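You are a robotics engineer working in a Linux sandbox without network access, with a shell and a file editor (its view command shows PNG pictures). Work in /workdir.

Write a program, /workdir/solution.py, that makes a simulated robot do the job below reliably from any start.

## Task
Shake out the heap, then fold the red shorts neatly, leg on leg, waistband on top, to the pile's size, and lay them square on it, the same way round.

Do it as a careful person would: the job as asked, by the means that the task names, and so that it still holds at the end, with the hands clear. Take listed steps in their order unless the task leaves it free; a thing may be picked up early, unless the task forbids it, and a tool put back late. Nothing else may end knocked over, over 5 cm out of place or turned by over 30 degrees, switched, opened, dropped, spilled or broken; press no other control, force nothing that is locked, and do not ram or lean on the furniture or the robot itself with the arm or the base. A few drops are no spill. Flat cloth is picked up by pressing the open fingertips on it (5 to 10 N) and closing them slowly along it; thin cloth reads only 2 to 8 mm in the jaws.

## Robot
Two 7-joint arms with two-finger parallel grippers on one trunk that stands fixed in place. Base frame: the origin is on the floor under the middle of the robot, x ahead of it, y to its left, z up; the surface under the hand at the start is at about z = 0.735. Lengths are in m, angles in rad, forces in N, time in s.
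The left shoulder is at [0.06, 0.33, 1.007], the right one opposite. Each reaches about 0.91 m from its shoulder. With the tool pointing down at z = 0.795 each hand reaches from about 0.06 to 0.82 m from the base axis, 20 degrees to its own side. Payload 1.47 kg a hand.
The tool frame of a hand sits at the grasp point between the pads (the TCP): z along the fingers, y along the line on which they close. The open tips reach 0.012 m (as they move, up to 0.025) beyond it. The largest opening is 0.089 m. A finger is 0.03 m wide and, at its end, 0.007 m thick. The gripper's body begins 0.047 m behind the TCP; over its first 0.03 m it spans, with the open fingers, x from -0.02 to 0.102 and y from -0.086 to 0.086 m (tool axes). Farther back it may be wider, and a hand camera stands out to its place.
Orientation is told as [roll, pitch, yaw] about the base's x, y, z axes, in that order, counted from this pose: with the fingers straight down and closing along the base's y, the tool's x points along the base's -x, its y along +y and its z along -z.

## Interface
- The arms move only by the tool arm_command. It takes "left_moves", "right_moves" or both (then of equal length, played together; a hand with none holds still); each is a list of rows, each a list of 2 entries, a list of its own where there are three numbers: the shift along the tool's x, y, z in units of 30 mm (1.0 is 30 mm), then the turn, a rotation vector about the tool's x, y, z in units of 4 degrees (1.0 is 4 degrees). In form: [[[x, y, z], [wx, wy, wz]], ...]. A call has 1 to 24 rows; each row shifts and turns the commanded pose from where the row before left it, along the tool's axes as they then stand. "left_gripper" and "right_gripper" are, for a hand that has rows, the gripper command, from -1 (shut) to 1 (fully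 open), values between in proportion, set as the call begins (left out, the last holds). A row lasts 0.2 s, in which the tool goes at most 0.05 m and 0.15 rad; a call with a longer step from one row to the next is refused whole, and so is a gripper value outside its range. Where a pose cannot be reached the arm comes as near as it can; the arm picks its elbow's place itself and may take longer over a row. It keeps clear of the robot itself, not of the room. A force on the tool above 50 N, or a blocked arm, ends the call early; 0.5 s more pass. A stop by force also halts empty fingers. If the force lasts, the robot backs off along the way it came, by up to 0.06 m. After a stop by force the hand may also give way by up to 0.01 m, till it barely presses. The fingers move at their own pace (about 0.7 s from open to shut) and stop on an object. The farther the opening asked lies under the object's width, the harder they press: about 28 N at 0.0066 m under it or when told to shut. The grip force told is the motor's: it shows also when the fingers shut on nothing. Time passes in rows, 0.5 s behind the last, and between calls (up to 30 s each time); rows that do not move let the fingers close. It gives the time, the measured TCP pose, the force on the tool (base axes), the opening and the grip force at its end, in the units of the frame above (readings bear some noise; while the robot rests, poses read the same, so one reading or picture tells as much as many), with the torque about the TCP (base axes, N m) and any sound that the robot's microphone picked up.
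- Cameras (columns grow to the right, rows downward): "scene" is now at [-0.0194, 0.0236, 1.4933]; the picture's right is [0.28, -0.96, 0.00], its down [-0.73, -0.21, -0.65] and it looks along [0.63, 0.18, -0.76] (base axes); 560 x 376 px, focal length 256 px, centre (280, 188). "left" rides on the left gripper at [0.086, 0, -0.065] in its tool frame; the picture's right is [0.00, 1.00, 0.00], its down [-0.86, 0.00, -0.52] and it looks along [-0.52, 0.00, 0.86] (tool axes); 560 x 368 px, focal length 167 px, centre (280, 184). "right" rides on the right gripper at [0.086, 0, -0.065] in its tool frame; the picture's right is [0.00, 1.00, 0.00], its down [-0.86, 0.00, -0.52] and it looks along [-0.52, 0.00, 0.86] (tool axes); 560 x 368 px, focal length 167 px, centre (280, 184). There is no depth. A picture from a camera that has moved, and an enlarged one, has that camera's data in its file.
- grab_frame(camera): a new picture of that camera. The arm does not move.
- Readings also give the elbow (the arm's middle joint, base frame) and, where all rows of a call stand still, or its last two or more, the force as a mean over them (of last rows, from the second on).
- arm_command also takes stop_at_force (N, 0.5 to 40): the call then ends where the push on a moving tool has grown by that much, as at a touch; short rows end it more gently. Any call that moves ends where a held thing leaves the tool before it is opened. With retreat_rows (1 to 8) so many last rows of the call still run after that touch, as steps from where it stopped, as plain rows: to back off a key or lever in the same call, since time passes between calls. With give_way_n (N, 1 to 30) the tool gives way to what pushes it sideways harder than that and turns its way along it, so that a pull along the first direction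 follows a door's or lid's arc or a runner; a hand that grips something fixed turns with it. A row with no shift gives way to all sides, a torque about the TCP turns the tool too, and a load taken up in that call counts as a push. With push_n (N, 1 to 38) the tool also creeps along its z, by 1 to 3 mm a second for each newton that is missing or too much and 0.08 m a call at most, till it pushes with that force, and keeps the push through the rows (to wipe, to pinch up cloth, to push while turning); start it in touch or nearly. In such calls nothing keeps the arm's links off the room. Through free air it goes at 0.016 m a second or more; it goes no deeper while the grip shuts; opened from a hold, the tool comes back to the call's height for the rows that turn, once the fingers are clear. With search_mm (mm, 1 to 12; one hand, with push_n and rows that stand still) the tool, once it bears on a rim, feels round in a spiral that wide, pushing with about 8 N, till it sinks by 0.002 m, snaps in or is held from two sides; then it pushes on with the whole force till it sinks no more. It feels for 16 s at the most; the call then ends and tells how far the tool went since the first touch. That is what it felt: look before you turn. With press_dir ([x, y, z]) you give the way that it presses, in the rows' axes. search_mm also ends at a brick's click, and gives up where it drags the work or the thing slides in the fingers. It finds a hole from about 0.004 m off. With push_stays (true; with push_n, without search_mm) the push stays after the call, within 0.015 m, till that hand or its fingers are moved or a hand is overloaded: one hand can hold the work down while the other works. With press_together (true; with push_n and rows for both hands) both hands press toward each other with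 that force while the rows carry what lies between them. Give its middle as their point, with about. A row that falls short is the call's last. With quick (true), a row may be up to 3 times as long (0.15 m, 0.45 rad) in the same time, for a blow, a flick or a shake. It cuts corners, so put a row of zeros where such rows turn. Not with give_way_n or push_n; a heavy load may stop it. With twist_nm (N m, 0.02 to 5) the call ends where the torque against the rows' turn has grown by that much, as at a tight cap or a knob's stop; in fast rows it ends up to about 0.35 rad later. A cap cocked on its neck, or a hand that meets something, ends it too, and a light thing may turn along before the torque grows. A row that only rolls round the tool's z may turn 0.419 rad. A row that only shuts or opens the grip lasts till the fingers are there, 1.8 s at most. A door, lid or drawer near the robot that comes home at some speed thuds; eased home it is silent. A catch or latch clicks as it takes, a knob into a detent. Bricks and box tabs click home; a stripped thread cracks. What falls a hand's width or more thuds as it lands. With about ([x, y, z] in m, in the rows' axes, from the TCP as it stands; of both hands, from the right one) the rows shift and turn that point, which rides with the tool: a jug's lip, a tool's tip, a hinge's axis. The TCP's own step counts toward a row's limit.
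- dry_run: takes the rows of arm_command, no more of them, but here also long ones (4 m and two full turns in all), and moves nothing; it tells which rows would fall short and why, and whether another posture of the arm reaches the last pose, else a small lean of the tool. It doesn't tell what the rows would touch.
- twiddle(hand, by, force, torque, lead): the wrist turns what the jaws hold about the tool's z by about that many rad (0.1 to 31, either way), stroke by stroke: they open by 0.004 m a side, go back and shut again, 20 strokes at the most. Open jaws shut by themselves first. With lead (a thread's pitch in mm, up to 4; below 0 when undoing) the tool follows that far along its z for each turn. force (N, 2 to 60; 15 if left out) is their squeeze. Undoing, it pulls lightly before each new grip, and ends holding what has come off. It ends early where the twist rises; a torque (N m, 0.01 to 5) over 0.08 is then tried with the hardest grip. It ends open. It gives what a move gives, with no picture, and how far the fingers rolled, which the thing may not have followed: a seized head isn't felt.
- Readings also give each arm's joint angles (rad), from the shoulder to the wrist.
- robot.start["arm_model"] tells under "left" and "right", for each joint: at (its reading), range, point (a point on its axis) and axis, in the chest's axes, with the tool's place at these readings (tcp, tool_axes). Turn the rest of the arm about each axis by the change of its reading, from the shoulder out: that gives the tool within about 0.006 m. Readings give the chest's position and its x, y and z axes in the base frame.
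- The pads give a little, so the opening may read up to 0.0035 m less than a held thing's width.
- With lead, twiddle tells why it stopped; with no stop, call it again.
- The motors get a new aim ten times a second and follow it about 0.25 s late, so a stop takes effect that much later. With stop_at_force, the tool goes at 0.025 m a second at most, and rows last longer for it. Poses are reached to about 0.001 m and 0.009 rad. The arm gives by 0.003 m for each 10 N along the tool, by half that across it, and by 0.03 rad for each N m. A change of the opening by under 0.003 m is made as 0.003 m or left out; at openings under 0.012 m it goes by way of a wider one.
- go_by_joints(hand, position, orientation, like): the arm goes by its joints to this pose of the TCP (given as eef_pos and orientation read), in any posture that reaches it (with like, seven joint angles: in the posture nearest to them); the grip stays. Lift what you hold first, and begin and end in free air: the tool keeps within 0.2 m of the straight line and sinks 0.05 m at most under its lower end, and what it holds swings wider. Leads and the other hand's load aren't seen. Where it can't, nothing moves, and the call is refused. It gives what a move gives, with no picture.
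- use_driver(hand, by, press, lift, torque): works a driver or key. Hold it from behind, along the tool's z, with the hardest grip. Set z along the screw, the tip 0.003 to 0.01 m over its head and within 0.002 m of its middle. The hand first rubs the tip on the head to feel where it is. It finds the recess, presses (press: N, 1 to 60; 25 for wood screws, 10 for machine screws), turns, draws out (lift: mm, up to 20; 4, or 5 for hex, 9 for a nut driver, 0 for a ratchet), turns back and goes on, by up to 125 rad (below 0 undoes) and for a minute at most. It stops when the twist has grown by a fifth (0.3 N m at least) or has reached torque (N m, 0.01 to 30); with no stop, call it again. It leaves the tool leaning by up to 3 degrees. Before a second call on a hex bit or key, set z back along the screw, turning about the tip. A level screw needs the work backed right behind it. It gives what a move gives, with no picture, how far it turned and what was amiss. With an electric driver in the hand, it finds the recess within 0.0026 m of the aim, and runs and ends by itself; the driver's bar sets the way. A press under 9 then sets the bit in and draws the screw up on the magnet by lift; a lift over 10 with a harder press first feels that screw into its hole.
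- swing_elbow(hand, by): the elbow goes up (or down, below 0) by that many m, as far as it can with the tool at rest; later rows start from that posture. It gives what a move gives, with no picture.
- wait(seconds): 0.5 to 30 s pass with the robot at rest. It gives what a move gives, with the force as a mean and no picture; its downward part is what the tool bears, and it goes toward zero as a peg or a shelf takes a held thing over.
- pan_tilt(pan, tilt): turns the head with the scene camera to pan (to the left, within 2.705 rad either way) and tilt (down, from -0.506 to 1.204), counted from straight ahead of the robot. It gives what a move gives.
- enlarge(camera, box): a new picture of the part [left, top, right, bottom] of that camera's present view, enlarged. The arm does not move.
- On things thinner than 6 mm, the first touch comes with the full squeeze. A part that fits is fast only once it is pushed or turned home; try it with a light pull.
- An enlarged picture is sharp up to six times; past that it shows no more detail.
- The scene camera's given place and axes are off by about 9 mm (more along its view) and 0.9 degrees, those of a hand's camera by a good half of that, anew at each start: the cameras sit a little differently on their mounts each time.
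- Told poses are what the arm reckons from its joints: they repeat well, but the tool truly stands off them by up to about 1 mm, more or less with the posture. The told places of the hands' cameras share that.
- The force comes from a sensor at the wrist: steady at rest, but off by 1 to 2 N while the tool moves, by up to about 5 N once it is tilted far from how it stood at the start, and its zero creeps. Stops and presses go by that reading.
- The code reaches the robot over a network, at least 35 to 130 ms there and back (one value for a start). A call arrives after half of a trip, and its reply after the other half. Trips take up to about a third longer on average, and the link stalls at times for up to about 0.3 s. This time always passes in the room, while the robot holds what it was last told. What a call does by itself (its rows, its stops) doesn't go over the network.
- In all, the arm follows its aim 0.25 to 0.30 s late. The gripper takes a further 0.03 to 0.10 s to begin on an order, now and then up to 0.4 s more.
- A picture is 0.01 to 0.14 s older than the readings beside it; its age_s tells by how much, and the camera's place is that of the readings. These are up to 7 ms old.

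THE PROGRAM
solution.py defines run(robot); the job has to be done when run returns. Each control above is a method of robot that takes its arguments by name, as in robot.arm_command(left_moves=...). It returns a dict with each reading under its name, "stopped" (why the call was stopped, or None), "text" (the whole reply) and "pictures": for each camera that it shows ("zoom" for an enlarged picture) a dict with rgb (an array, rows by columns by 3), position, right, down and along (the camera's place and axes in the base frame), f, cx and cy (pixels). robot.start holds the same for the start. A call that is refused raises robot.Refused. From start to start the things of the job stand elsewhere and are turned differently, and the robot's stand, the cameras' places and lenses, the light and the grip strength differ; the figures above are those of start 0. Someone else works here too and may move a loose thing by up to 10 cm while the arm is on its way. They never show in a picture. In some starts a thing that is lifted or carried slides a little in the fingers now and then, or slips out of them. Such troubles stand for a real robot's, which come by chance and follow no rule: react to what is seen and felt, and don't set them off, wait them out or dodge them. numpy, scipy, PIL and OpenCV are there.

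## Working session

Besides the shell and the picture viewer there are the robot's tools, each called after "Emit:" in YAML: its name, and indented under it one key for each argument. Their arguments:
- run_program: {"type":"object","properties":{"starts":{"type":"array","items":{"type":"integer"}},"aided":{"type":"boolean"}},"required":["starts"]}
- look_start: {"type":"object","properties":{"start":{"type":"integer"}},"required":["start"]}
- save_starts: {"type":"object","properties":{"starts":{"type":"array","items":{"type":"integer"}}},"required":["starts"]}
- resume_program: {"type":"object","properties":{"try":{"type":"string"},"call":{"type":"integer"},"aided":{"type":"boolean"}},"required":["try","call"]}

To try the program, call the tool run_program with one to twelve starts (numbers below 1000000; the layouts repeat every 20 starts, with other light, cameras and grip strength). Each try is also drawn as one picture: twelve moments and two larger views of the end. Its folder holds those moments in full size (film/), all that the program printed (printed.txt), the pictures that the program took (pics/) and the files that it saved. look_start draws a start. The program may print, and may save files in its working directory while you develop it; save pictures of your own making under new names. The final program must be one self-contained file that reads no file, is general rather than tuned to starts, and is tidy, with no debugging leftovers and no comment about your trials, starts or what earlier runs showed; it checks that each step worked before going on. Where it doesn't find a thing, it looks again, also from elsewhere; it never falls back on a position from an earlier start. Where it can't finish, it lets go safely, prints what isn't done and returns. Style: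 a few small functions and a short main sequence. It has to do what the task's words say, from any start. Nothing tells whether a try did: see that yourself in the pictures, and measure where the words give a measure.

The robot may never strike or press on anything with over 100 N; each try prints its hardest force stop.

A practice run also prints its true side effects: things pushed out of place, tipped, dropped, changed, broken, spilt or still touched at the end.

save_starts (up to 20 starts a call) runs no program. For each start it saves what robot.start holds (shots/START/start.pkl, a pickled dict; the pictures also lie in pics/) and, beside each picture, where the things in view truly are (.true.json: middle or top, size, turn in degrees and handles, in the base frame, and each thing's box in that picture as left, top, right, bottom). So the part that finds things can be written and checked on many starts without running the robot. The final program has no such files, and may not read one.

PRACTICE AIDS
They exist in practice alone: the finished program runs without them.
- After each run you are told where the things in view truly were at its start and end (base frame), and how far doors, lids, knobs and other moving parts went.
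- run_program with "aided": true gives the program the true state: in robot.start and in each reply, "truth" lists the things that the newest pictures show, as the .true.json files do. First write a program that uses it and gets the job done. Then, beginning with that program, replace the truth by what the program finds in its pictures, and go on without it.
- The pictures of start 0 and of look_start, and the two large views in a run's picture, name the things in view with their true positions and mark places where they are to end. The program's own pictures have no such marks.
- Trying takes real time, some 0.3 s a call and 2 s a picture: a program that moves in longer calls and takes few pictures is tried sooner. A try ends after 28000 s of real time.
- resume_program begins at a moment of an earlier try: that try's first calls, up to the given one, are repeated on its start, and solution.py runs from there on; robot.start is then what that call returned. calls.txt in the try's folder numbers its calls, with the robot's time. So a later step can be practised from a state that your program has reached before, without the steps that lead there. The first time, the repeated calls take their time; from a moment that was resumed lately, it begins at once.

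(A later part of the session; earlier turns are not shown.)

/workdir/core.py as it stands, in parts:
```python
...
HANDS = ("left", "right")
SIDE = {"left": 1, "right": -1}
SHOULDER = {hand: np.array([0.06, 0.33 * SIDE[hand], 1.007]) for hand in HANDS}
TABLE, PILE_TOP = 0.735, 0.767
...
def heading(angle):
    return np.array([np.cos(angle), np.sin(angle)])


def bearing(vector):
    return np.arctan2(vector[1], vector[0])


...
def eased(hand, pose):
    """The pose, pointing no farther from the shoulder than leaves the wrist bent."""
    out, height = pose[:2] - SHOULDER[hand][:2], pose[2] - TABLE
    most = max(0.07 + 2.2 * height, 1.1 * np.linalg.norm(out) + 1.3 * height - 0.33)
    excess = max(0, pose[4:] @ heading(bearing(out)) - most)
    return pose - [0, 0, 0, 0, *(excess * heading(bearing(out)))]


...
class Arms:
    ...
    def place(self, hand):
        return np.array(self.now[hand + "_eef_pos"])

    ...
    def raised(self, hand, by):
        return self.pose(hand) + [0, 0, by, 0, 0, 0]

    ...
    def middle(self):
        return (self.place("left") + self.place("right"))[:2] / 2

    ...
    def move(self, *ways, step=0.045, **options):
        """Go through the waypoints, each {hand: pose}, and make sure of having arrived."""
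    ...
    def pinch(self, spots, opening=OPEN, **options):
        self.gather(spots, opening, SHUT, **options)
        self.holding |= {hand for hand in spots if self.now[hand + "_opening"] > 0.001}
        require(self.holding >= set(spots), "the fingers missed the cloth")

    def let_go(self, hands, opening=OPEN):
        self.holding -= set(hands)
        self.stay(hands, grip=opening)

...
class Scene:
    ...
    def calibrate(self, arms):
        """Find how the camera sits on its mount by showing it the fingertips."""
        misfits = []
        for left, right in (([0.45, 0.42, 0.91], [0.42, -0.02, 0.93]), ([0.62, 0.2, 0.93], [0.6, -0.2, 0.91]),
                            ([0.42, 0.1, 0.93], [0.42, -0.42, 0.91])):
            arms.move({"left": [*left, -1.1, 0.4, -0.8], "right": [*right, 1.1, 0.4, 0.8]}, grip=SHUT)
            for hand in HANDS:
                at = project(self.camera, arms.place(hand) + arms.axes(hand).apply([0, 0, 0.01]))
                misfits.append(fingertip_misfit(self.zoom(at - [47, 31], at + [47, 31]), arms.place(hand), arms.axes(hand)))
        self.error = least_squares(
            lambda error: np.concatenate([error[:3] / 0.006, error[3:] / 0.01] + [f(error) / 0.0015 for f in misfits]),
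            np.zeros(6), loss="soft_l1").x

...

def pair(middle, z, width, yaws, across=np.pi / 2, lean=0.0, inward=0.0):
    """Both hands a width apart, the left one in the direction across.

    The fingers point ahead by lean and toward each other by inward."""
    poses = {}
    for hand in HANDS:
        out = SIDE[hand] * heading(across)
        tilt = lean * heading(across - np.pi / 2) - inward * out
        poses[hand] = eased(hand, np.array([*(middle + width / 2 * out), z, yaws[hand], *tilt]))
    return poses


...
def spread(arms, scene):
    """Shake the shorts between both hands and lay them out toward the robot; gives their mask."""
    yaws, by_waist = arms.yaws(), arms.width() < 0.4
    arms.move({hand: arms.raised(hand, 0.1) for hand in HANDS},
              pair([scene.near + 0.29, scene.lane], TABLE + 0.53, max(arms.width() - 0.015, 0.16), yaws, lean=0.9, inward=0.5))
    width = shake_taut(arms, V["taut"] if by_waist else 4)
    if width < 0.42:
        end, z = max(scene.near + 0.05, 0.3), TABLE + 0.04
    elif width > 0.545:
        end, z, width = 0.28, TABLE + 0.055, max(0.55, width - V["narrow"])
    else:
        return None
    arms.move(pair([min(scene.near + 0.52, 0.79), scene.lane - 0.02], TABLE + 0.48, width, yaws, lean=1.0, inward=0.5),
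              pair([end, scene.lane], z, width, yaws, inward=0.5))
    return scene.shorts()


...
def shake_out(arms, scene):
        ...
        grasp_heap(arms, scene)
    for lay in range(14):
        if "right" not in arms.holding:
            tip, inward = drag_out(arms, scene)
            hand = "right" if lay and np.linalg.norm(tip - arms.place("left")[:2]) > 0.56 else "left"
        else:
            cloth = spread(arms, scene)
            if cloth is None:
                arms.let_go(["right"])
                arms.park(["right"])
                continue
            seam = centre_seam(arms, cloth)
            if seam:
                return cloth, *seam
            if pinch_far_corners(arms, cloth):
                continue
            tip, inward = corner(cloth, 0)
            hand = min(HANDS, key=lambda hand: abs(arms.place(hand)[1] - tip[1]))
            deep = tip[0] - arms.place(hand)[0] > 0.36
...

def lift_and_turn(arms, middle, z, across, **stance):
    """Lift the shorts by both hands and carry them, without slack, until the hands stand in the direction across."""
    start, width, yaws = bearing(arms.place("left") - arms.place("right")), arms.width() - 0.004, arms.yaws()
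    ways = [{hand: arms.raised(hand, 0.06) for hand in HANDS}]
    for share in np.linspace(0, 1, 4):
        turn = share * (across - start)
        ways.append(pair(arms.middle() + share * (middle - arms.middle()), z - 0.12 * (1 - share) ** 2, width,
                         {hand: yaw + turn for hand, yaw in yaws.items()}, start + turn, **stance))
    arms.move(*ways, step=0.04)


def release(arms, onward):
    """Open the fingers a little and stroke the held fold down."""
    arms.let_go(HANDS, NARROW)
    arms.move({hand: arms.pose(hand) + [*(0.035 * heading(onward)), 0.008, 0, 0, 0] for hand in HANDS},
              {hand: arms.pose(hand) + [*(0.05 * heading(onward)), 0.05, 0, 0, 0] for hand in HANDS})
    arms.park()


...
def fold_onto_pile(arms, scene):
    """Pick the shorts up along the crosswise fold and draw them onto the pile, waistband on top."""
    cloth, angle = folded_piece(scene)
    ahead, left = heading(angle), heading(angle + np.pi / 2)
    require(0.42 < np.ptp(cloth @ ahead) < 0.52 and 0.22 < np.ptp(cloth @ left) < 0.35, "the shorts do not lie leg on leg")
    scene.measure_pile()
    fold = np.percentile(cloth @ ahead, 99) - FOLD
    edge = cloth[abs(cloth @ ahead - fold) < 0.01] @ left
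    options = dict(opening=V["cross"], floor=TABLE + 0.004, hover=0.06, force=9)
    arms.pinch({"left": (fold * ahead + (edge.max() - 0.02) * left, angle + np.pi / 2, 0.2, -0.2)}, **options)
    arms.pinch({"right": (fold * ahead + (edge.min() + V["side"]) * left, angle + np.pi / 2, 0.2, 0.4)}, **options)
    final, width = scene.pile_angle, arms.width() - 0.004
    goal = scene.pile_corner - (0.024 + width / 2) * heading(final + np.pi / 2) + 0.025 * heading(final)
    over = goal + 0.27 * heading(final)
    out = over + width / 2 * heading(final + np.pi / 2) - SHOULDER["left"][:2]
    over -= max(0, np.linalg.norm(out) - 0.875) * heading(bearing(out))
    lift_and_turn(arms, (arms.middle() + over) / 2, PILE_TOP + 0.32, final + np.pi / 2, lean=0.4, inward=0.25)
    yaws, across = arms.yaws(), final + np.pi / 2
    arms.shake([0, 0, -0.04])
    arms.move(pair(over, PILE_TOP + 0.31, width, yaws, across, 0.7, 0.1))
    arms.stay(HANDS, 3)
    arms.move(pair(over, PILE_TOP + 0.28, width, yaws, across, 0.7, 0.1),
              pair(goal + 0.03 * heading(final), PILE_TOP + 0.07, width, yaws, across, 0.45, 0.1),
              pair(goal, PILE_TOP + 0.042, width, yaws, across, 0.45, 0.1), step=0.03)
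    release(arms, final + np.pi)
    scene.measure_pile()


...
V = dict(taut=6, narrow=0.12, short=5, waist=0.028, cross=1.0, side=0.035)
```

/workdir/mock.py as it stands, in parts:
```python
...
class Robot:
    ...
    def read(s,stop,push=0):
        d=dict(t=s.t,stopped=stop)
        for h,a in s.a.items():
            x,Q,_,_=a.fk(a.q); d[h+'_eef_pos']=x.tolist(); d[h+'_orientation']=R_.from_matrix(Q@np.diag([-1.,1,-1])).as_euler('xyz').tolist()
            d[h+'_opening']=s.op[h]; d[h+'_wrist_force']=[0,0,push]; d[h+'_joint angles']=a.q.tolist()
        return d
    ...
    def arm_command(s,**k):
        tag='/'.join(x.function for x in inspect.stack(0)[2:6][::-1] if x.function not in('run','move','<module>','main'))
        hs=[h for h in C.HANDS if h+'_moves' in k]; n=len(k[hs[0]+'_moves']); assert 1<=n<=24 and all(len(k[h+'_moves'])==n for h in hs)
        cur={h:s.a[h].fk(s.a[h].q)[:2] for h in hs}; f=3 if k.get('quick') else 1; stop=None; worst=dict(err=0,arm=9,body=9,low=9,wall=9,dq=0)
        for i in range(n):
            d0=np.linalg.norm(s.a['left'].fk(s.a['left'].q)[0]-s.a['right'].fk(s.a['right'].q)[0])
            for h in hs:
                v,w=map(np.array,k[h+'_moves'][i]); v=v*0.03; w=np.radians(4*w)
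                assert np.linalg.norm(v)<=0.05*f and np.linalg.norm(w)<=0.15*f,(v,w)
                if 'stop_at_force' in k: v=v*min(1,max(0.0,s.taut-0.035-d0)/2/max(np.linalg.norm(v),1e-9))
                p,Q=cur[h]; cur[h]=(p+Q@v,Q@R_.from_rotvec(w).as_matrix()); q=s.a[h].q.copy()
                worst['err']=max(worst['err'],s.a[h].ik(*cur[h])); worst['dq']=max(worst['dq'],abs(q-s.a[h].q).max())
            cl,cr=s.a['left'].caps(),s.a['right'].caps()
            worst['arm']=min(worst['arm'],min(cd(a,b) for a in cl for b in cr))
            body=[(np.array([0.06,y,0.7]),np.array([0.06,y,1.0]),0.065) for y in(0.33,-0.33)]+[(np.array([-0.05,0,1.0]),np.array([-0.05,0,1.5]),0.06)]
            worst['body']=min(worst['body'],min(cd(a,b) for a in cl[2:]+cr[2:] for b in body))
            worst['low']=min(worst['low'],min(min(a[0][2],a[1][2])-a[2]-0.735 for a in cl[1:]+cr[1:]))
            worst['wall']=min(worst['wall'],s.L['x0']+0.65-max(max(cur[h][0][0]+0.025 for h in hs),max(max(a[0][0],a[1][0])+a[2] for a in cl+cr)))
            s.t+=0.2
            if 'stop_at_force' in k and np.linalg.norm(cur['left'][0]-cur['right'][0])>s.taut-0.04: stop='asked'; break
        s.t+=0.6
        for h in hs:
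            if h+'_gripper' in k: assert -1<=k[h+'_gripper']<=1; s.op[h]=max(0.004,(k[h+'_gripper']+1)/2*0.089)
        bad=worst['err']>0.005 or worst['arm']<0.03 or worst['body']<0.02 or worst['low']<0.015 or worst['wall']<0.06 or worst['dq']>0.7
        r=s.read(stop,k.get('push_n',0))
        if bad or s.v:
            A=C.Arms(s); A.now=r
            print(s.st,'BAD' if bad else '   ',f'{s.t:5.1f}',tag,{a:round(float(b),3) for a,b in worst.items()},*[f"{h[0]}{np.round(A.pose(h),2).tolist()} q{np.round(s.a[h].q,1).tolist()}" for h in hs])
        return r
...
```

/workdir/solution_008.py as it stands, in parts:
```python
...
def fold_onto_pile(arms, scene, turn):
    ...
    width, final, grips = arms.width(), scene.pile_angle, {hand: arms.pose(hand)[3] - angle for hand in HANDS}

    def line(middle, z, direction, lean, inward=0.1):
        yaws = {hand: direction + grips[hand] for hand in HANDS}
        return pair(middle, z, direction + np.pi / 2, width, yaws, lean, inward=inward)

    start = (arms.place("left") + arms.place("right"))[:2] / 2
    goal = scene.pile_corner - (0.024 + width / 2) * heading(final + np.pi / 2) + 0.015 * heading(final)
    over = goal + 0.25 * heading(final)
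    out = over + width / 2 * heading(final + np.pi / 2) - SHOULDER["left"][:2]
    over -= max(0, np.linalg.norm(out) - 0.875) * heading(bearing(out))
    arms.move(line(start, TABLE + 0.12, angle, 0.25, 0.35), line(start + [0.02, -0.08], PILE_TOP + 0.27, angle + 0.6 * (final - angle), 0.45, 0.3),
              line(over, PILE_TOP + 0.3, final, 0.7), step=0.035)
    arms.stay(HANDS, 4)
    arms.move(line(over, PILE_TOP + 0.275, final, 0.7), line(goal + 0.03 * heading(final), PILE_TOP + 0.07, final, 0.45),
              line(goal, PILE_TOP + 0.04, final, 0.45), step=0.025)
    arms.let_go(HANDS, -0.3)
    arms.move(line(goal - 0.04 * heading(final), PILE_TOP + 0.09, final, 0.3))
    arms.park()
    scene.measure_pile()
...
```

```bash
cd /workdir && python3 - <<'E'
s=open('core.py').read()
a=s.index('def lift_and_turn'); b=s.index('def release')
s=s[:a]+'''def lift_and_turn(arms, middle, z, across, **stance):
    """Lift the shorts by both hands and carry them, without slack, until the hands stand in the direction across."""
    start, width = bearing(arms.place("left") - arms.place("right")), arms.width() - 0.004
    first = {hand: arms.raised(hand, 0.06) for hand in HANDS}
    ways = [first]
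    for share in np.linspace(0, 1, 4):
        turn = share * (across - start)
        way = pair(arms.middle() + share * (middle - arms.middle()), z - 0.12 * (1 - share) ** 2, width,
                   {hand: first[hand][3] + turn for hand in HANDS}, start + turn, **stance)
        ways.append({hand: np.array([*way[hand][:4], *(share * way[hand][4:] + (1 - share) * first[hand][4:])]) for hand in HANDS})
    arms.move(*ways, step=0.04)


'''+s[b:]
s=s.replace('''    arms.let_go(["right"])
    arms.pinch({"right": (waist + V["waist"] * heading(seam), seam, 0.15)}, hover=0.05)''','''    arms.let_go(["right"])
    arms.move({"left": arms.raised("left", 0.012) + [0, 0, 0, 0, 0, -0.3], "right": arms.raised("right", 0.04)})
    arms.pinch({"right": (waist + V["waist"] * heading(seam), seam, 0.15, 0.25)}, hover=0.045)''')
s=s.replace('(edge.max() - 0.02) * left, angle + np.pi / 2, 0.2, -0.2)','(edge.max() - 0.02) * left, angle - np.pi / 2, 0.35, 0.25)')
s=s.replace('lean=0.4, inward=0.25)','lean=0.4, inward=0.3)').replace('0.7, 0.1)','0.7, 0.25)').replace('0.45, 0.1)','0.45, 0.25)')
s=s.replace('over = goal + 0.27 * heading(final)','over = goal + 0.25 * heading(final)')
s=s.replace('''    over = goal + 0.25 * heading(final)
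    out = over + width / 2 * heading(final + np.pi / 2) - SHOULDER["left"][:2]
    over -= max(0, np.linalg.norm(out) - 0.875) * heading(bearing(out))
''','''    stretch = goal + width / 2 * heading(final + np.pi / 2) - SHOULDER["left"][:2]
    over = goal + heading(final) * max(s for s in np.arange(0, 0.26, 0.005) if np.linalg.norm(stretch + s * heading(final)) < 0.88)
''')
open('core.py','w').write(s)
E
(timeout 560 python3 mock.py 0 1 2 3 4 5 6 7 8 9 > m0.txt & timeout 560 python3 mock.py 10 11 12 13 14 15 16 17 18 19 > m1.txt; wait); cat m0.txt m1.txt | cut -c1-300
```

```text
0 BAD 149.8 fold_leg_on_leg/pinch/gather {'err': 0.0, 'arm': 0.019, 'body': 0.193, 'low': 0.06, 'wall': 0.091, 'dq': 0.17} r[0.4, 0.2, 0.77, -0.0, 0.25, -0.0] q[1.1, 0.7, -0.1, 1.7, -0.3, 0.7, 1.3]
0 BAD 158.6 fold_leg_on_leg/lift_and_turn {'err': 0.0, 'arm': 0.005, 'body': 0.195, 'low': 0.09, 'wall': 0.091, 'dq': 0.124} l[0.47, 0.38, 1.12, 1.4, 0.01, -0.16] q[-0.2, -0.2, -0.0, 1.8, 0.2, 1.5, 1.2] r[0.41, -0.0, 1.12, 1.4, 0.04, 0.13] q[0.8, -0.1, -0.0, 1.7, 0.1, 1.4, -0.7]
0 BAD 198.8 fold_onto_pile/lift_and_turn {'err': 0.0, 'arm': -0.004, 'body': 0.186, 'low': 0.093, 'wall': 0.227, 'dq': 0.144} l[0.66, 0.15, 1.08, -1.66, 0.23, -0.27] q[0.2, 0.3, 0.0, 1.5, 0.2, 1.1, -1.5] r[0.63, -0.06, 1.08, 1.42, 0.41, 0.21] q[0.5, 0.2, -0.0, 1.7, 0.0, 0.8, -1.0]
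0 done 216
1 BAD 203.2 fold_onto_pile/lift_and_turn {'err': 0.0, 'arm': 0.01, 'body': 0.194, 'low': 0.093, 'wall': 0.17, 'dq': 0.143} l[0.63, 0.12, 1.08, -1.64, 0.26, -0.28] q[0.3, 0.2, 0.0, 1.6, 0.2, 1.0, -1.4] r[0.6, -0.08, 1.08, 1.43, 0.41, 0.22] q[0.5, 0.0, -0.0, 1.8, 0.0, 0.8, -1.0]
1 done 220
2 BAD 135.8 fold_leg_on_leg/pinch_inner_hems {'err': 0.0, 'arm': 0.229, 'body': 0.19, 'low': 0.061, 'wall': 0.043, 'dq': 0.174} l[0.73, 0.28, 0.92, -0.0, 0.03, -0.0] q[0.1, 0.7, -0.0, 1.1, -0.0, 1.2, 0.1]
2 BAD 137.4 pinch_inner_hems/pinch/gather {'err': 0.0, 'arm': 0.21, 'body': 0.19, 'low': 0.061, 'wall': 0.041, 'dq': 0.094} l[0.73, 0.27, 0.77, -0.0, 0.0, -0.0] q[0.1, 0.9, 0.0, 1.2, -0.0, 1.0, 0.1]
2 BAD 139.2 pinch_inner_hems/pinch/gather/stay {'err': 0.0, 'arm': 0.21, 'body': 0.19, 'low': 0.061, 'wall': 0.041, 'dq': 0.0} l[0.73, 0.27, 0.77, -0.0, 0.0, -0.0] q[0.1, 0.9, -0.0, 1.2, -0.0, 1.0, 0.1]
2 BAD 140.0 pinch_inner_hems/pinch/gather/stay {'err': 0.0, 'arm': 0.21, 'body': 0.19, 'low': 0.061, 'wall': 0.041, 'dq': 0.0} l[0.73, 0.27, 0.77, -0.0, 0.0, -0.0] q[0.1, 0.9, -0.0, 1.2, -0.0, 1.0, 0.1]
2 BAD 140.8 pinch_inner_hems/pinch/gather/stay {'err': 0.0, 'arm': 0.21, 'body': 0.19, 'low': 0.061, 'wall': 0.041, 'dq': 0.0} l[0.73, 0.27, 0.77, -0.0, 0.0, -0.0] q[0.1, 0.9, -0.0, 1.2, -0.0, 1.0, 0.1]
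2 BAD 141.6 pinch_inner_hems/pinch/gather/stay {'err': 0.0, 'arm': 0.21, 'body': 0.19, 'low': 0.061, 'wall': 0.041, 'dq': 0.0} l[0.73, 0.27, 0.77, -0.0, 0.0, -0.0] q[0.1, 0.9, -0.0, 1.2, -0.0, 1.0, 0.1]
2 BAD 142.4 fold_leg_on_leg/let_go/stay {'err': 0.0, 'arm': 0.21, 'body': 0.189, 'low': 0.061, 'wall': 0.041, 'dq': 0.026} r[0.3, 0.1, 0.78, 1.45, -0.08, 0.35] q[0.9, 0.3, 0.2, 2.3, 0.7, 0.3, -1.1]
2 BAD 143.6 fold_leg_on_leg {'err': 0.0, 'arm': 0.196, 'body': 0.19, 'low': 0.062, 'wall': 0.041, 'dq': 0.09} l[0.73, 0.27, 0.78, -0.0, -0.0, -0.3] q[-0.1, 0.9, 0.1, 1.2, 0.3, 1.0, -0.2] r[0.3, 0.1, 0.82, 1.45, -0.08, 0.35] q[1.0, 0.2, 0.1, 2.3, 0.6, 0.4, -1.0]
2 BAD 148.0 fold_leg_on_leg/pinch/gather {'err': 0.0, 'arm': -0.023, 'body': 0.087, 'low': 0.062, 'wall': 0.041, 'dq': 0.168} r[0.32, 0.28, 0.77, -0.0, 0.25, -0.0] q[1.3, 0.8, -0.1, 1.5, -0.2, 0.8, 1.4]
2 BAD 149.8 fold_leg_on_leg/pinch/gather/stay {'err': 0.0, 'arm': -0.001, 'body': 0.087, 'low': 0.062, 'wall': 0.041, 'dq': 0.012} r[0.32, 0.28, 0.77, -0.0, 0.25, -0.0] q[1.3, 0.8, -0.1, 1.5, -0.3, 0.8, 1.4]
2 BAD 150.6 fold_leg_on_leg/pinch/gather/stay {'err': 0.0, 'arm': -0.001, 'body': 0.087, 'low': 0.062, 'wall': 0.041, 'dq': 0.001} r[0.32, 0.28, 0.77, -0.0, 0.25, -0.0] q[1.3, 0.8, -0.1, 1.5, -0.3, 0.8, 1.4]
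2 BAD 151.4 fold_leg_on_leg/pinch/gather/stay {'err': 0.0, 'arm': -0.001, 'body': 0.087, 'low': 0.062, 'wall': 0.041, 'dq': 0.001} r[0.32, 0.28, 0.77, -0.0, 0.25, -0.0] q[1.3, 0.8, -0.1, 1.5, -0.3, 0.8, 1.4]
2 BAD 156.8 fold_leg_on_leg/lift_and_turn {'err': 0.0, 'arm': -0.048, 'body': 0.09, 'low': 0.092, 'wall': 0.041, 'dq': 0.128} l[0.44, 0.49, 1.12, 1.48, -0.01, -0.16] q[-0.4, -0.1, -0.0, 1.7, 0.1, 1.6, 1.0] r[0.41, 0.09, 1.12, 1.48, 0.02, 0.14] q[0.9, 0.1, -0.0, 1.5, 0.1, 1.4, -0.6]
2 BAD 187.8 fold_onto_pile/pinch/gather {'err': 0.0, 'arm': 0.017, 'body': 0.142, 'low': 0.067, 'wall': 0.137, 'dq': 0.253} r[0.41, 0.3, 0.8, 0.1, 0.4, 0.04] q[1.2, 0.9, -0.1, 1.2, -0.4, 0.8, 1.3]
2 BAD 198.2 fold_onto_pile/lift_and_turn {'err': 0.0, 'arm': -0.031, 'body': 0.14, 'low': 0.093, 'wall': 0.137, 'dq': 0.131} l[0.56, 0.23, 1.08, -1.45, 0.29, -0.29] q[0.1, -0.1, 0.0, 2.0, 0.3, 1.0, -1.5] r[0.54, 0.02, 1.08, 1.45, 0.41, 0.23] q[0.7, 0.0, -0.0, 1.8, -0.1, 0.8, -0.8]
2 BAD 208.4 fold_onto_pile {'err': 0.0, 'arm': 0.028, 'body': 0.115, 'low': 0.088, 'wall': 0.244, 'dq': 0.176} l[0.33, -0.03, 0.81, -1.26, 0.35, -0.06] q[1.0, 0.1, -0.0, 2.5, -0.7, 0.4, 0.4] r[0.35, -0.25, 0.81, 1.64, -0.24, 0.18] q[0.2, -0.1, -0.0, 2.7, 0.3, 0.8, -1.7]
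2 done 215
3 BAD 199.4 fold_onto_pile/lift_and_turn {'err': 0.0, 'arm': 0.018, 'body': 0.209, 'low': 0.093, 'wall': 0.194, 'dq': 0.155} l[0.65, 0.01, 1.09, -1.92, 0.27, -0.42] q[0.4, 0.3, 0.0, 1.4, 0.3, 1.0, -1.6] r[0.57, -0.19, 1.09, 1.22, 0.48, 0.15] q[0.4, -0.2, -0.1, 2.1, -0.0, 0.7, -1.0]
3 done 217
4 done 224
5 done 224
6 BAD 149.0 fold_leg_on_leg/pinch/gather {'err': 0.0, 'arm': -0.023, 'body': 0.166, 'low': 0.061, 'wall': 0.086, 'dq': 0.17} r[0.4, 0.26, 0.77, 0.0, 0.25, 0.0] q[1.2, 0.9, -0.1, 1.3, -0.2, 0.8, 1.3]
6 BAD 150.8 fold_leg_on_leg/pinch/gather/stay {'err': 0.0, 'arm': -0.002, 'body': 0.166, 'low': 0.061, 'wall': 0.086, 'dq': 0.014} r[0.4, 0.26, 0.77, 0.0, 0.25, 0.0] q[1.2, 0.9, -0.1, 1.3, -0.2, 0.8, 1.3]
6 BAD 151.6 fold_leg_on_leg/pinch/gather/stay {'err': 0.0, 'arm': -0.002, 'body': 0.167, 'low': 0.061, 'wall': 0.086, 'dq': 0.001} r[0.4, 0.26, 0.77, 0.0, 0.25, 0.0] q[1.2, 0.9, -0.1, 1.3, -0.2, 0.8, 1.3]
6 BAD 152.4 fold_leg_on_leg/pinch/gather/stay {'err': 0.0, 'arm': -0.002, 'body': 0.167, 'low': 0.061, 'wall': 0.086, 'dq': 0.001} r[0.4, 0.26, 0.77, 0.0, 0.25, 0.0] q[1.2, 0.9, -0.1, 1.3, -0.3, 0.8, 1.3]
6 BAD 157.8 fold_leg_on_leg/lift_and_turn {'err': 0.0, 'arm': -0.037, 'body': 0.169, 'low': 0.091, 'wall': 0.086, 'dq': 0.17} l[0.47, 0.48, 1.12, 1.4, 0.01, -0.16] q[-0.4, -0.1, -0.0, 1.7, 0.1, 1.6, 1.0] r[0.41, 0.09, 1.12, 1.4, 0.04, 0.13] q[0.9, 0.1, -0.0, 1.5, 0.1, 1.4, -0.5]
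6 BAD 188.8 fold_onto_pile/pinch/gather {'err': 0.0, 'arm': 0.01, 'body': 0.158, 'low': 0.067, 'wall': 0.227, 'dq': 0.276} r[0.43, 0.31, 0.8, 0.1, 0.4, 0.04] q[1.2, 1.0, -0.1, 1.1, -0.4, 0.9, 1.3]
6 BAD 199.2 fold_onto_pile/lift_and_turn {'err': 0.0, 'arm': -0.031, 'body': 0.156, 'low': 0.093, 'wall': 0.227, 'dq': 0.14} l[0.61, 0.25, 1.08, -1.41, 0.25, -0.25] q[0.0, 0.1, 0.0, 1.7, 0.3, 1.1, -1.5] r[0.6, 0.05, 1.08, 1.48, 0.39, 0.23] q[0.6, 0.3, 0.0, 1.6, -0.1, 0.9, -0.8]
6 done 216
7 BAD 145.2 fold_leg_on_leg/pinch_inner_hems {'err': 0.0, 'arm': 0.281, 'body': 0.121, 'low': 0.06, 'wall': 0.04, 'dq': 0.195} l[0.73, 0.05, 0.92, -0.0, 0.21, -0.09] q[0.4, 0.8, -0.0, 1.1, 0.0, 1.0, 0.4]
7 BAD 146.8 pinch_inner_hems/pinch/gather {'err': 0.0, 'arm': 0.262, 'body': 0.121, 'low': 0.06, 'wall': 0.031, 'dq': 0.184} l[0.73, 0.05, 0.77, -0.0, 0.1, -0.0] q[0.4, 1.1, -0.0, 0.9, -0.0, 1.0, 0.4]
7 BAD 148.6 pinch_inner_hems/pinch/gather/stay {'err': 0.0, 'arm': 0.262, 'body': 0.121, 'low': 0.06, 'wall': 0.032, 'dq': 0.001} l[0.73, 0.05, 0.77, -0.0, 0.1, -0.0] q[0.4, 1.1, -0.0, 0.9, -0.0, 1.0, 0.4]
7 BAD 149.4 pinch_inner_hems/pinch/gather/stay {'err': 0.0, 'arm': 0.262, 'body': 0.121, 'low': 0.06, 'wall': 0.032, 'dq': 0.0} l[0.73, 0.05, 0.77, -0.0, 0.1, -0.0] q[0.4, 1.1, -0.0, 0.9, -0.0, 1.0, 0.4]
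7 BAD 150.2 pinch_inner_hems/pinch/gather/stay {'err': 0.0, 'arm': 0.262, 'body': 0.121, 'low': 0.06, 'wall': 0.032, 'dq': 0.0} l[0.73, 0.05, 0.77, -0.0, 0.1, -0.0] q[0.4, 1.1, -0.0, 0.9, -0.0, 1.0, 0.4]
7 BAD 151.0 pinch_inner_hems/pinch/gather/stay {'err': 0.0, 'arm': 0.262, 'body': 0.121, 'low': 0.06, 'wall': 0.032, 'dq': 0.0} l[0.73, 0.05, 0.77, -0.0, 0.1, -0.0] q[0.4, 1.1, -0.0, 0.9, -0.0, 1.0, 0.4]
7 BAD 151.8 fold_leg_on_leg/let_go/stay {'err': 0.0, 'arm': 0.262, 'body': 0.121, 'low': 0.06, 'wall': 0.032, 'dq': 0.007} r[0.3, -0.13, 0.78, 1.57, -0.12, 0.4] q[0.6, -0.1, -0.0, 2.8, 1.0, 0.5, -1.9]
7 BAD 153.0 fold_leg_on_leg {'err': 0.0, 'arm': 0.27, 'body': 0.116, 'low': 0.062, 'wall': 0.032, 'dq': 0.097} l[0.73, 0.05, 0.78, -0.0, 0.1, -0.3] q[0.3, 1.0, 0.1, 1.2, 0.2, 0.8, 0.2] r[0.3, -0.13, 0.82, 1.57, -0.12, 0.4] q[0.6, -0.2, -0.0, 2.8, 0.8, 0.6, -1.7]
7 BAD 157.6 fold_leg_on_leg/pinch/gather {'err': 0.0, 'arm': 0.118, 'body': 0.116, 'low': 0.062, 'wall': 0.032, 'dq': 0.205} r[0.32, 0.05, 0.77, -0.0, 0.25, -0.0] q[1.1, 0.3, -0.1, 2.4, -0.5, 0.4, 1.5]
7 BAD 159.4 fold_leg_on_leg/pinch/gather/stay {'err': 0.0, 'arm': 0.13, 'body': 0.19, 'low': 0.062, 'wall': 0.032, 'dq': 0.0} r[0.32, 0.05, 0.77, -0.0, 0.25, -0.0] q[1.1, 0.3, -0.1, 2.4, -0.5, 0.4, 1.5]
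7 BAD 160.2 fold_leg_on_leg/pinch/gather/stay {'err': 0.0, 'arm': 0.13, 'body': 0.19, 'low': 0.062, 'wall': 0.032, 'dq': 0.0} r[0.32, 0.05, 0.77, -0.0, 0.25, -0.0] q[1.1, 0.3, -0.1, 2.4, -0.5, 0.4, 1.5]
7 BAD 161.0 fold_leg_on_leg/pinch/gather/stay {'err': 0.0, 'arm': 0.13, 'body': 0.19, 'low': 0.062, 'wall': 0.032, 'dq': 0.0} r[0.32, 0.05, 0.77, -0.0, 0.25, -0.0] q[1.1, 0.3, -0.1, 2.4, -0.5, 0.4, 1.5]
7 BAD 166.4 fold_leg_on_leg/lift_and_turn {'err': 0.0, 'arm': 0.102, 'body': 0.169, 'low': 0.092, 'wall': 0.032, 'dq': 0.139} l[0.47, 0.25, 1.12, 1.4, -0.01, -0.16] q[0.1, -0.2, -0.0, 1.8, 0.2, 1.5, 1.5] r[0.4, -0.14, 1.12, 1.4, 0.04, 0.13] q[0.6, -0.4, -0.1, 2.0, 0.0, 1.4, -0.9]
7 done 223
8 BAD 173.2 fold_leg_on_leg/pinch/gather {'err': 0.0, 'arm': -0.039, 'body': 0.114, 'low': 0.062, 'wall': 0.068, 'dq': 0.172} r[0.35, 0.29, 0.77, -0.0, 0.25, -0.0] q[1.3, 0.9, -0.1, 1.3, -0.2, 0.8, 1.3]
8 BAD 175.0 fold_leg_on_leg/pinch/gather/stay {'err': 0.0, 'arm': -0.018, 'body': 0.114, 'low': 0.062, 'wall': 0.068, 'dq': 0.013} r[0.35, 0.29, 0.77, -0.0, 0.25, -0.0] q[1.2, 0.9, -0.1, 1.3, -0.3, 0.8, 1.4]
8 BAD 175.8 fold_leg_on_leg/pinch/gather/stay {'err': 0.0, 'arm': -0.018, 'body': 0.114, 'low': 0.062, 'wall': 0.068, 'dq': 0.001} r[0.35, 0.29, 0.77, -0.0, 0.25, -0.0] q[1.2, 0.9, -0.1, 1.3, -0.3, 0.8, 1.4]
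8 BAD 176.6 fold_leg_on_leg/pinch/gather/stay {'err': 0.0, 'arm': -0.018, 'body': 0.114, 'low': 0.062, 'wall': 0.068, 'dq': 0.001} r[0.35, 0.29, 0.77, -0.0, 0.25, -0.0] q[1.2, 0.9, -0.1, 1.3, -0.3, 0.8, 1.4]
8 BAD 182.0 fold_leg_on_leg/lift_and_turn {'err': 0.0, 'arm': -0.054, 'body': 0.117, 'low': 0.092, 'wall': 0.068, 'dq': 0.248} l[0.47, 0.48, 1.12, 1.4, -0.02, -0.16] q[-0.4, -0.1, -0.0, 1.7, 0.1, 1.6, 1.0] r[0.4, 0.09, 1.12, 1.4, 0.04, 0.13] q[0.9, 0.1, -0.0, 1.5, 0.1, 1.4, -0.5]
8 BAD 213.2 fold_onto_pile/pinch/gather {'err': 0.0, 'arm': 0.012, 'body': 0.16, 'low': 0.067, 'wall': 0.177, 'dq': 0.255} r[0.43, 0.3, 0.8, 0.1, 0.4, 0.04] q[1.2, 1.0, -0.1, 1.2, -0.4, 0.8, 1.3]
8 BAD 223.6 fold_onto_pile/lift_and_turn {'err': 0.0, 'arm': -0.033, 'body': 0.158, 'low': 0.093, 'wall': 0.177, 'dq': 0.129} l[0.64, 0.22, 1.08, -1.45, 0.29, -0.29] q[0.1, 0.1, 0.0, 1.7, 0.3, 1.0, -1.5] r[0.61, 0.01, 1.08, 1.45, 0.41, 0.23] q[0.6, 0.2, 0.0, 1.6, -0.0, 0.8, -0.9]
8 done 240
9 BAD 157.6 fold_leg_on_leg/lift_and_turn {'err': 0.0, 'arm': 0.014, 'body': 0.173, 'low': 0.092, 'wall': 0.081, 'dq': 0.13} l[0.5, 0.35, 1.12, 1.31, -0.0, -0.17] q[-0.1, -0.1, -0.0, 1.7, 0.2, 1.5, 1.2] r[0.39, -0.03, 1.12, 1.31, 0.07, 0.12] q[0.8, -0.2, -0.1, 1.8, 0.0, 1.4, -0.6]
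9 BAD 197.8 fold_onto_pile/lift_and_turn {'err': 0.0, 'arm': 0.013, 'body': 0.202, 'low': 0.093, 'wall': 0.194, 'dq': 0.154} l[0.6, 0.09, 1.08, -1.71, 0.29, -0.31] q[0.3, 0.1, 0.0, 1.7, 0.2, 0.9, -1.5] r[0.57, -0.12, 1.08, 1.4, 0.43, 0.22] q[0.5, -0.1, -0.1, 2.0, 0.1, 0.8, -1.1]
9 done 215
10 done 222
11 BAD 200.4 fold_onto_pile/lift_and_turn {'err': 0.0, 'arm': 0.015, 'body': 0.204, 'low': 0.093, 'wall': 0.184, 'dq': 0.15} l[0.66, 0.03, 1.09, -1.9, 0.27, -0.42] q[0.4, 0.4, 0.0, 1.4, 0.3, 1.0, -1.6] r[0.58, -0.17, 1.09, 1.2, 0.48, 0.14] q[0.4, -0.1, -0.1, 2.0, -0.0, 0.7, -0.9]
11 done 218
12 BAD 215.4 fold_onto_pile {'err': 0.009, 'arm': 0.046, 'body': 0.16, 'low': 0.079, 'wall': 0.166, 'dq': 0.185} l[0.44, -0.28, 0.81, -1.22, 0.51, -0.08] q[1.2, 0.9, -0.1, 1.4, -0.5, 0.7, 0.3] r[0.52, -0.48, 0.81, 1.89, 0.34, 0.39] q[-0.7, 0.3, 0.2, 2.3, 0.8, 0.6, -3.0]
12 BAD 217.2 fold_onto_pile/release {'err': 0.012, 'arm': 0.047, 'body': 0.121, 'low': 0.087, 'wall': 0.421, 'dq': 0.132} l[0.4, -0.29, 0.86, -1.22, 0.51, -0.08] q[1.2, 0.8, -0.1, 1.4, -0.5, 0.8, 0.3] r[0.47, -0.5, 0.86, 1.88, 0.34, 0.39] q[-0.7, 0.1, 0.2, 2.4, 0.7, 0.8, -3.0]
12 done 222
13 BAD 201.2 fold_onto_pile/lift_and_turn {'err': 0.0, 'arm': 0.027, 'body': 0.214, 'low': 0.093, 'wall': 0.189, 'dq': 0.144} l[0.6, 0.1, 1.08, -1.61, 0.25, -0.22] q[0.3, 0.1, 0.0, 1.7, 0.1, 1.0, -1.3] r[0.59, -0.11, 1.08, 1.53, 0.38, 0.24] q[0.4, -0.0, -0.0, 1.9, 0.1, 0.8, -1.2]
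13 BAD 211.6 fold_onto_pile {'err': 0.027, 'arm': 0.045, 'body': 0.13, 'low': 0.079, 'wall': 0.198, 'dq': 0.212} l[0.4, -0.25, 0.81, -1.2, 0.51, -0.07] q[1.2, 0.7, -0.1, 1.6, -0.6, 0.6, 0.4] r[0.48, -0.45, 0.81, 1.85, 0.33, 0.39] q[-0.7, 0.2, 0.3, 2.4, 0.9, 0.6, -3.0]
13 BAD 213.4 fold_onto_pile/release {'err': 0.014, 'arm': 0.048, 'body': 0.092, 'low': 0.087, 'wall': 0.45, 'dq': 0.14} l[0.36, -0.26, 0.86, -1.2, 0.51, -0.07] q[1.3, 0.6, -0.1, 1.6, -0.6, 0.8, 0.4] r[0.43, -0.47, 0.86, 1.84, 0.33, 0.39] q[-0.6, -0.1, 0.1, 2.5, 0.8, 0.8, -3.0]
13 done 218
14 done 224
15 BAD 200.8 fold_onto_pile/lift_and_turn {'err': 0.0, 'arm': 0.017, 'body': 0.207, 'low': 0.093, 'wall': 0.176, 'dq': 0.142} l[0.66, 0.08, 1.08, -1.98, 0.16, -0.34] q[0.3, 0.4, 0.0, 1.3, 0.3, 1.2, -1.7] r[0.58, -0.11, 1.08, 1.16, 0.46, 0.12] q[0.5, -0.1, -0.1, 2.0, -0.1, 0.8, -0.7]
15 done 219
16 BAD 148.4 fold_leg_on_leg/pinch/gather {'err': 0.0, 'arm': -0.008, 'body': 0.14, 'low': 0.062, 'wall': 0.073, 'dq': 0.17} r[0.36, 0.23, 0.77, 0.0, 0.25, 0.0] q[1.2, 0.7, -0.1, 1.6, -0.2, 0.7, 1.3]
16 BAD 150.2 fold_leg_on_leg/pinch/gather/stay {'err': 0.0, 'arm': 0.01, 'body': 0.14, 'low': 0.062, 'wall': 0.073, 'dq': 0.012} r[0.36, 0.23, 0.77, 0.0, 0.25, 0.0] q[1.2, 0.7, -0.1, 1.6, -0.3, 0.7, 1.4]
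16 BAD 151.0 fold_leg_on_leg/pinch/gather/stay {'err': 0.0, 'arm': 0.01, 'body': 0.14, 'low': 0.062, 'wall': 0.073, 'dq': 0.001} r[0.36, 0.23, 0.77, 0.0, 0.25, 0.0] q[1.2, 0.7, -0.1, 1.6, -0.3, 0.7, 1.4]
16 BAD 151.8 fold_leg_on_leg/pinch/gather/stay {'err': 0.0, 'arm': 0.01, 'body': 0.14, 'low': 0.062, 'wall': 0.073, 'dq': 0.001} r[0.36, 0.23, 0.77, 0.0, 0.25, 0.0] q[1.2, 0.7, -0.1, 1.6, -0.3, 0.7, 1.4]
16 BAD 157.2 fold_leg_on_leg/lift_and_turn {'err': 0.0, 'arm': -0.019, 'body': 0.143, 'low': 0.092, 'wall': 0.073, 'dq': 0.242} l[0.49, 0.45, 1.12, 1.31, -0.02, -0.17] q[-0.3, -0.0, -0.0, 1.6, 0.2, 1.6, 1.0] r[0.39, 0.07, 1.12, 1.31, 0.07, 0.12] q[0.9, 0.0, -0.0, 1.6, 0.0, 1.4, -0.4]
16 BAD 188.2 fold_onto_pile/pinch/gather {'err': 0.0, 'arm': 0.016, 'body': 0.159, 'low': 0.063, 'wall': 0.189, 'dq': 0.236} r[0.42, 0.28, 0.77, 0.1, 0.4, 0.04] q[1.2, 0.9, -0.1, 1.3, -0.4, 0.7, 1.3]
16 BAD 197.8 fold_onto_pile/lift_and_turn {'err': 0.0, 'arm': -0.04, 'body': 0.161, 'low': 0.093, 'wall': 0.189, 'dq': 0.143} l[0.63, 0.2, 1.08, -1.53, 0.29, -0.32] q[0.1, 0.1, 0.0, 1.7, 0.3, 1.0, -1.5] r[0.59, -0.01, 1.08, 1.4, 0.43, 0.22] q[0.6, 0.1, -0.0, 1.7, -0.0, 0.8, -0.8]
16 BAD 213.8 fold_onto_pile/release/park {'err': 0.0, 'arm': 0.03, 'body': 0.14, 'low': 0.159, 'wall': 0.437, 'dq': 0.18} l[0.4, 0.63, 1.02, 0.0, -0.0, 0.0] q[-0.6, -0.1, -0.1, 2.0, -0.0, 1.2, -0.7] r[0.4, -0.63, 1.02, -0.0, -0.0, -0.0] q[-0.7, -0.1, -0.0, 2.0, -0.0, 1.2, -0.7]
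16 done 214
17 BAD 158.2 fold_leg_on_leg/lift_and_turn {'err': 0.0, 'arm': 0.011, 'body': 0.199, 'low': 0.09, 'wall': 0.096, 'dq': 0.123} l[0.45, 0.38, 1.12, 1.48, 0.01, -0.16] q[-0.2, -0.3, -0.0, 1.9, 0.1, 1.6, 1.3] r[0.41, -0.01, 1.12, 1.48, 0.02, 0.14] q[0.7, -0.1, -0.0, 1.7, 0.1, 1.4, -0.8]
17 BAD 198.2 fold_onto_pile/lift_and_turn {'err': 0.0, 'arm': -0.002, 'body': 0.187, 'low': 0.093, 'wall': 0.227, 'dq': 0.152} l[0.63, 0.15, 1.08, -1.59, 0.25, -0.24] q[0.2, 0.2, 0.0, 1.6, 0.2, 1.1, -1.4] r[0.62, -0.06, 1.08, 1.49, 0.39, 0.23] q[0.5, 0.1, -0.0, 1.7, 0.1, 0.8, -1.1]
17 done 215
18 done 222
19 BAD 200.2 fold_onto_pile/lift_and_turn {'err': 0.0, 'arm': 0.01, 'body': 0.195, 'low': 0.093, 'wall': 0.179, 'dq': 0.136} l[0.65, 0.12, 1.08, -1.75, 0.24, -0.3] q[0.3, 0.3, 0.0, 1.5, 0.2, 1.1, -1.6] r[0.61, -0.09, 1.08, 1.35, 0.43, 0.19] q[0.4, 0.1, -0.0, 1.8, 0.0, 0.8, -0.9]
19 done 217
```

```bash
cd /workdir && python3 - <<'E'
s=open('core.py').read()
a=s.index('def lift_and_turn'); b=s.index('def release')
s=s[:a]+'''def pinch_in_line(arms, spot, yaw, **options):
    """With the left hand holding the far end of a fold, pinch its near end with the right one."""
    arms.move({"left": arms.raised("left", 0.012) + [0, 0.01, 0, 0, 0, -0.65], "right": arms.raised("right", 0.04)})
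    arms.pinch({"right": (spot, yaw, 0.15, 0.35)}, hover=0.045, **options)


def lift_and_turn(arms, middle, z, across, **stance):
    """Lift the shorts by both hands and carry them, without slack, until the hands stand in the direction across."""
    start, width = bearing(arms.place("left") - arms.place("right")), arms.width() - 0.004
    first = {"left": arms.raised("left", 0.02), "right": eased("right", arms.raised("right", 0.03) + [0, -0.01, 0, 0, 0, 0.4])}
    ways = [first]
    for share in (0.25, 0.5, 0.75, 1):
        turn = share * (across - start)
        way = pair(arms.middle() + share * (middle - arms.middle()), z - (z - TABLE) * (1 - share) ** 2.5, width,
                   {hand: first[hand][3] + turn for hand in HANDS}, start + turn, **stance)
        ways.append({hand: np.array([*way[hand][:4], *(first[hand] + share ** 2 * (way[hand] - first[hand]))[4:]]) for hand in HANDS})
    arms.move(*ways, step=0.04)


'''+s[b:]
s=s.replace('''    arms.move({"left": arms.raised("left", 0.012) + [0, 0, 0, 0, 0, -0.3], "right": arms.raised("right", 0.04)})
    arms.pinch({"right": (waist + V["waist"] * heading(seam), seam, 0.15, 0.25)}, hover=0.045)''','''    pinch_in_line(arms, waist + V["waist"] * heading(seam), seam)''')
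s=s.replace('floor=TABLE + 0.004, hover=0.06, force=9','floor=TABLE + 0.006, force=9')
s=s.replace('''    arms.pinch({"right": (fold * ahead + (edge.min() + V["side"]) * left, angle + np.pi / 2, 0.2, 0.4)}, **options)''','''    pinch_in_line(arms, fold * ahead + (edge.min() + V["side"]) * left, angle + np.pi / 2, **options)''')
s=s.replace('max(scene.near + 0.05, 0.3), TABLE + 0.04','max(scene.near + 0.05, 0.275), TABLE + 0.04')
s=s.replace('lean=0.0, inward=0.0):','lean=0.0, inward=(0.0, 0.0)):').replace('''    for hand in HANDS:
        out = SIDE[hand] * heading(across)
        tilt = lean * heading(across - np.pi / 2) - inward * out''','''    for hand, inward in zip(HANDS, np.broadcast_to(inward, 2)):
        out = SIDE[hand] * heading(across)
        tilt = lean * heading(across - np.pi / 2) - inward * out''').replace('inward=(0.0, 0.0)','inward=0.0')
s=s.replace('0.7, 0.25)','0.7, (0.4, 0.05))').replace('0.45, 0.25)','0.45, (0.4, 0.05))')
open('core.py','w').write(s)
m=open('mock.py').read()
m=m.replace("if bad or s.v:","if bad and 'stay' not in tag or s.v:")
open('mock.py','w').write(m)
E
(timeout 560 python3 mock.py 0 1 2 3 4 5 6 7 8 9 > m0.txt & timeout 560 python3 mock.py 10 11 12 13 14 15 16 17 18 19 > m1.txt; wait); cat m0.txt m1.txt | grep -v done | cut -c1-290
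```

```text
2 BAD 148.8 pinch_in_line/pinch/gather {'err': 0.0, 'arm': -0.018, 'body': 0.039, 'low': 0.041, 'wall': 0.066, 'dq': 0.176} r[0.29, 0.28, 0.77, -0.0, 0.35, -0.0] q[1.4, 0.8, -0.1, 1.5, -0.4, 0.8, 1.6]
2 BAD 157.6 fold_leg_on_leg/lift_and_turn {'err': 0.0, 'arm': 0.011, 'body': 0.05, 'low': 0.046, 'wall': 0.066, 'dq': 0.17} l[0.42, 0.49, 1.13, 1.54, -0.0, -0.15] q[-0.5, -0.2, -0.0, 1.8, 0.1, 1.6, 1.0] r[0.42, 0.08, 1.12, 1.54, 0.0, 0.15] q[0.8, 0.2, -0.0, 1.4, 0.1, 1.5, -0.7]
2 BAD 209.2 fold_onto_pile {'err': 0.0, 'arm': 0.024, 'body': 0.11, 'low': 0.092, 'wall': 0.244, 'dq': 0.159} l[0.33, -0.03, 0.81, -1.3, 0.28, -0.11] q[0.9, 0.1, -0.0, 2.5, -0.6, 0.3, 0.1] r[0.35, -0.25, 0.81, 1.59, -0.18, -0.07] q[0.3, -0.1, 0.0, 2.7, -0.0, 0.8, -1.3]
2 BAD 211.0 fold_onto_pile/release {'err': 0.0, 'arm': 0.024, 'body': 0.131, 'low': 0.1, 'wall': 0.463, 'dq': 0.179} l[0.28, -0.03, 0.86, -1.3, 0.28, -0.11] q[1.0, -0.1, 0.0, 2.6, -0.4, 0.5, 0.1] r[0.3, -0.25, 0.86, 1.59, -0.18, -0.07] q[0.3, -0.4, 0.0, 2.8, -0.0, 1.0, -1.3]
2 BAD 215.6 fold_onto_pile/release/park {'err': 0.0, 'arm': 0.025, 'body': 0.133, 'low': 0.183, 'wall': 0.367, 'dq': 0.198} l[0.4, 0.63, 1.02, 0.0, -0.0, 0.0] q[-0.6, -0.1, -0.1, 2.0, -0.0, 1.2, -0.7] r[0.4, -0.63, 1.02, -0.0, -0.0, -0.0] q[-0.7, -0.1, -0.0, 2.0, -0.0, 1.2, -0.7]
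6 BAD 149.6 pinch_in_line/pinch/gather {'err': 0.0, 'arm': 0.002, 'body': 0.143, 'low': 0.042, 'wall': 0.093, 'dq': 0.178} r[0.39, 0.26, 0.77, 0.0, 0.35, 0.0] q[1.2, 0.9, -0.1, 1.4, -0.3, 0.8, 1.4]
7 BAD 146.6 fold_leg_on_leg/pinch_inner_hems {'err': 0.0, 'arm': 0.226, 'body': 0.174, 'low': 0.047, 'wall': 0.057, 'dq': 0.215} l[0.7, 0.05, 0.92, -0.0, 0.12, -0.09] q[0.4, 0.8, 0.0, 1.1, 0.0, 1.1, 0.4]
7 BAD 148.2 pinch_inner_hems/pinch/gather {'err': 0.0, 'arm': 0.239, 'body': 0.174, 'low': 0.047, 'wall': 0.048, 'dq': 0.191} l[0.7, 0.05, 0.77, -0.0, 0.0, -0.0] q[0.4, 1.1, -0.0, 0.9, 0.0, 1.1, 0.4]
7 BAD 155.0 fold_leg_on_leg/pinch_in_line {'err': 0.0, 'arm': 0.256, 'body': 0.174, 'low': 0.041, 'wall': 0.048, 'dq': 0.12} l[0.7, 0.06, 0.78, -0.0, -0.0, -0.65] q[0.1, 0.9, 0.2, 1.3, 0.6, 0.8, -0.2] r[0.28, -0.13, 0.82, 1.57, -0.43, 0.2] q[0.5, -0.1, -0.0, 2.6, 0.5, 0.9, -1.4]
7 BAD 160.0 pinch_in_line/pinch/gather {'err': 0.0, 'arm': 0.156, 'body': 0.149, 'low': 0.041, 'wall': 0.048, 'dq': 0.189} r[0.29, 0.05, 0.77, -0.0, 0.35, -0.0] q[1.1, 0.2, -0.1, 2.4, -0.8, 0.4, 1.8]
7 BAD 168.4 fold_leg_on_leg/lift_and_turn {'err': 0.0, 'arm': 0.18, 'body': 0.165, 'low': 0.051, 'wall': 0.048, 'dq': 0.293} l[0.42, 0.26, 1.13, 1.55, -0.0, -0.15] q[0.0, -0.4, 0.0, 2.0, 0.2, 1.5, 1.6] r[0.42, -0.15, 1.12, 1.55, 0.0, 0.15] q[0.5, -0.3, -0.1, 1.9, 0.1, 1.5, -1.1]
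8 BAD 173.8 pinch_in_line/pinch/gather {'err': 0.0, 'arm': -0.019, 'body': 0.089, 'low': 0.042, 'wall': 0.075, 'dq': 0.18} r[0.34, 0.29, 0.77, -0.0, 0.35, -0.0] q[1.3, 0.9, -0.1, 1.4, -0.3, 0.8, 1.5]
8 BAD 182.6 fold_leg_on_leg/lift_and_turn {'err': 0.0, 'arm': 0.014, 'body': 0.097, 'low': 0.047, 'wall': 0.075, 'dq': 0.157} l[0.42, 0.49, 1.13, 1.55, -0.0, -0.15] q[-0.5, -0.2, -0.0, 1.8, 0.1, 1.6, 1.1] r[0.42, 0.08, 1.12, 1.55, 0.0, 0.15] q[0.8, 0.2, -0.0, 1.4, 0.1, 1.4, -0.8]
12 BAD 217.6 fold_onto_pile/release {'err': 0.013, 'arm': 0.049, 'body': 0.118, 'low': 0.084, 'wall': 0.423, 'dq': 0.142} l[0.4, -0.29, 0.86, -1.26, 0.56, -0.22] q[1.3, 0.7, -0.1, 1.6, -0.7, 0.6, 0.4] r[0.47, -0.5, 0.86, 1.87, 0.38, 0.21] q[-0.6, -0.0, 0.1, 2.5, 0.7, 0.6, -3.0]
16 BAD 149.0 pinch_in_line/pinch/gather {'err': 0.0, 'arm': 0.014, 'body': 0.118, 'low': 0.04, 'wall': 0.072, 'dq': 0.179} r[0.36, 0.23, 0.77, 0.0, 0.35, 0.0] q[1.3, 0.7, -0.1, 1.6, -0.4, 0.7, 1.5]
16 BAD 213.6 fold_onto_pile/release/park {'err': 0.0, 'arm': 0.029, 'body': 0.139, 'low': 0.162, 'wall': 0.437, 'dq': 0.187} l[0.4, 0.63, 1.02, 0.0, -0.0, 0.0] q[-0.6, -0.1, -0.1, 2.0, -0.0, 1.2, -0.7] r[0.4, -0.63, 1.02, -0.0, -0.0, -0.0] q[-0.7, -0.1, -0.0, 2.0, -0.0, 1.2, -0.7]
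```

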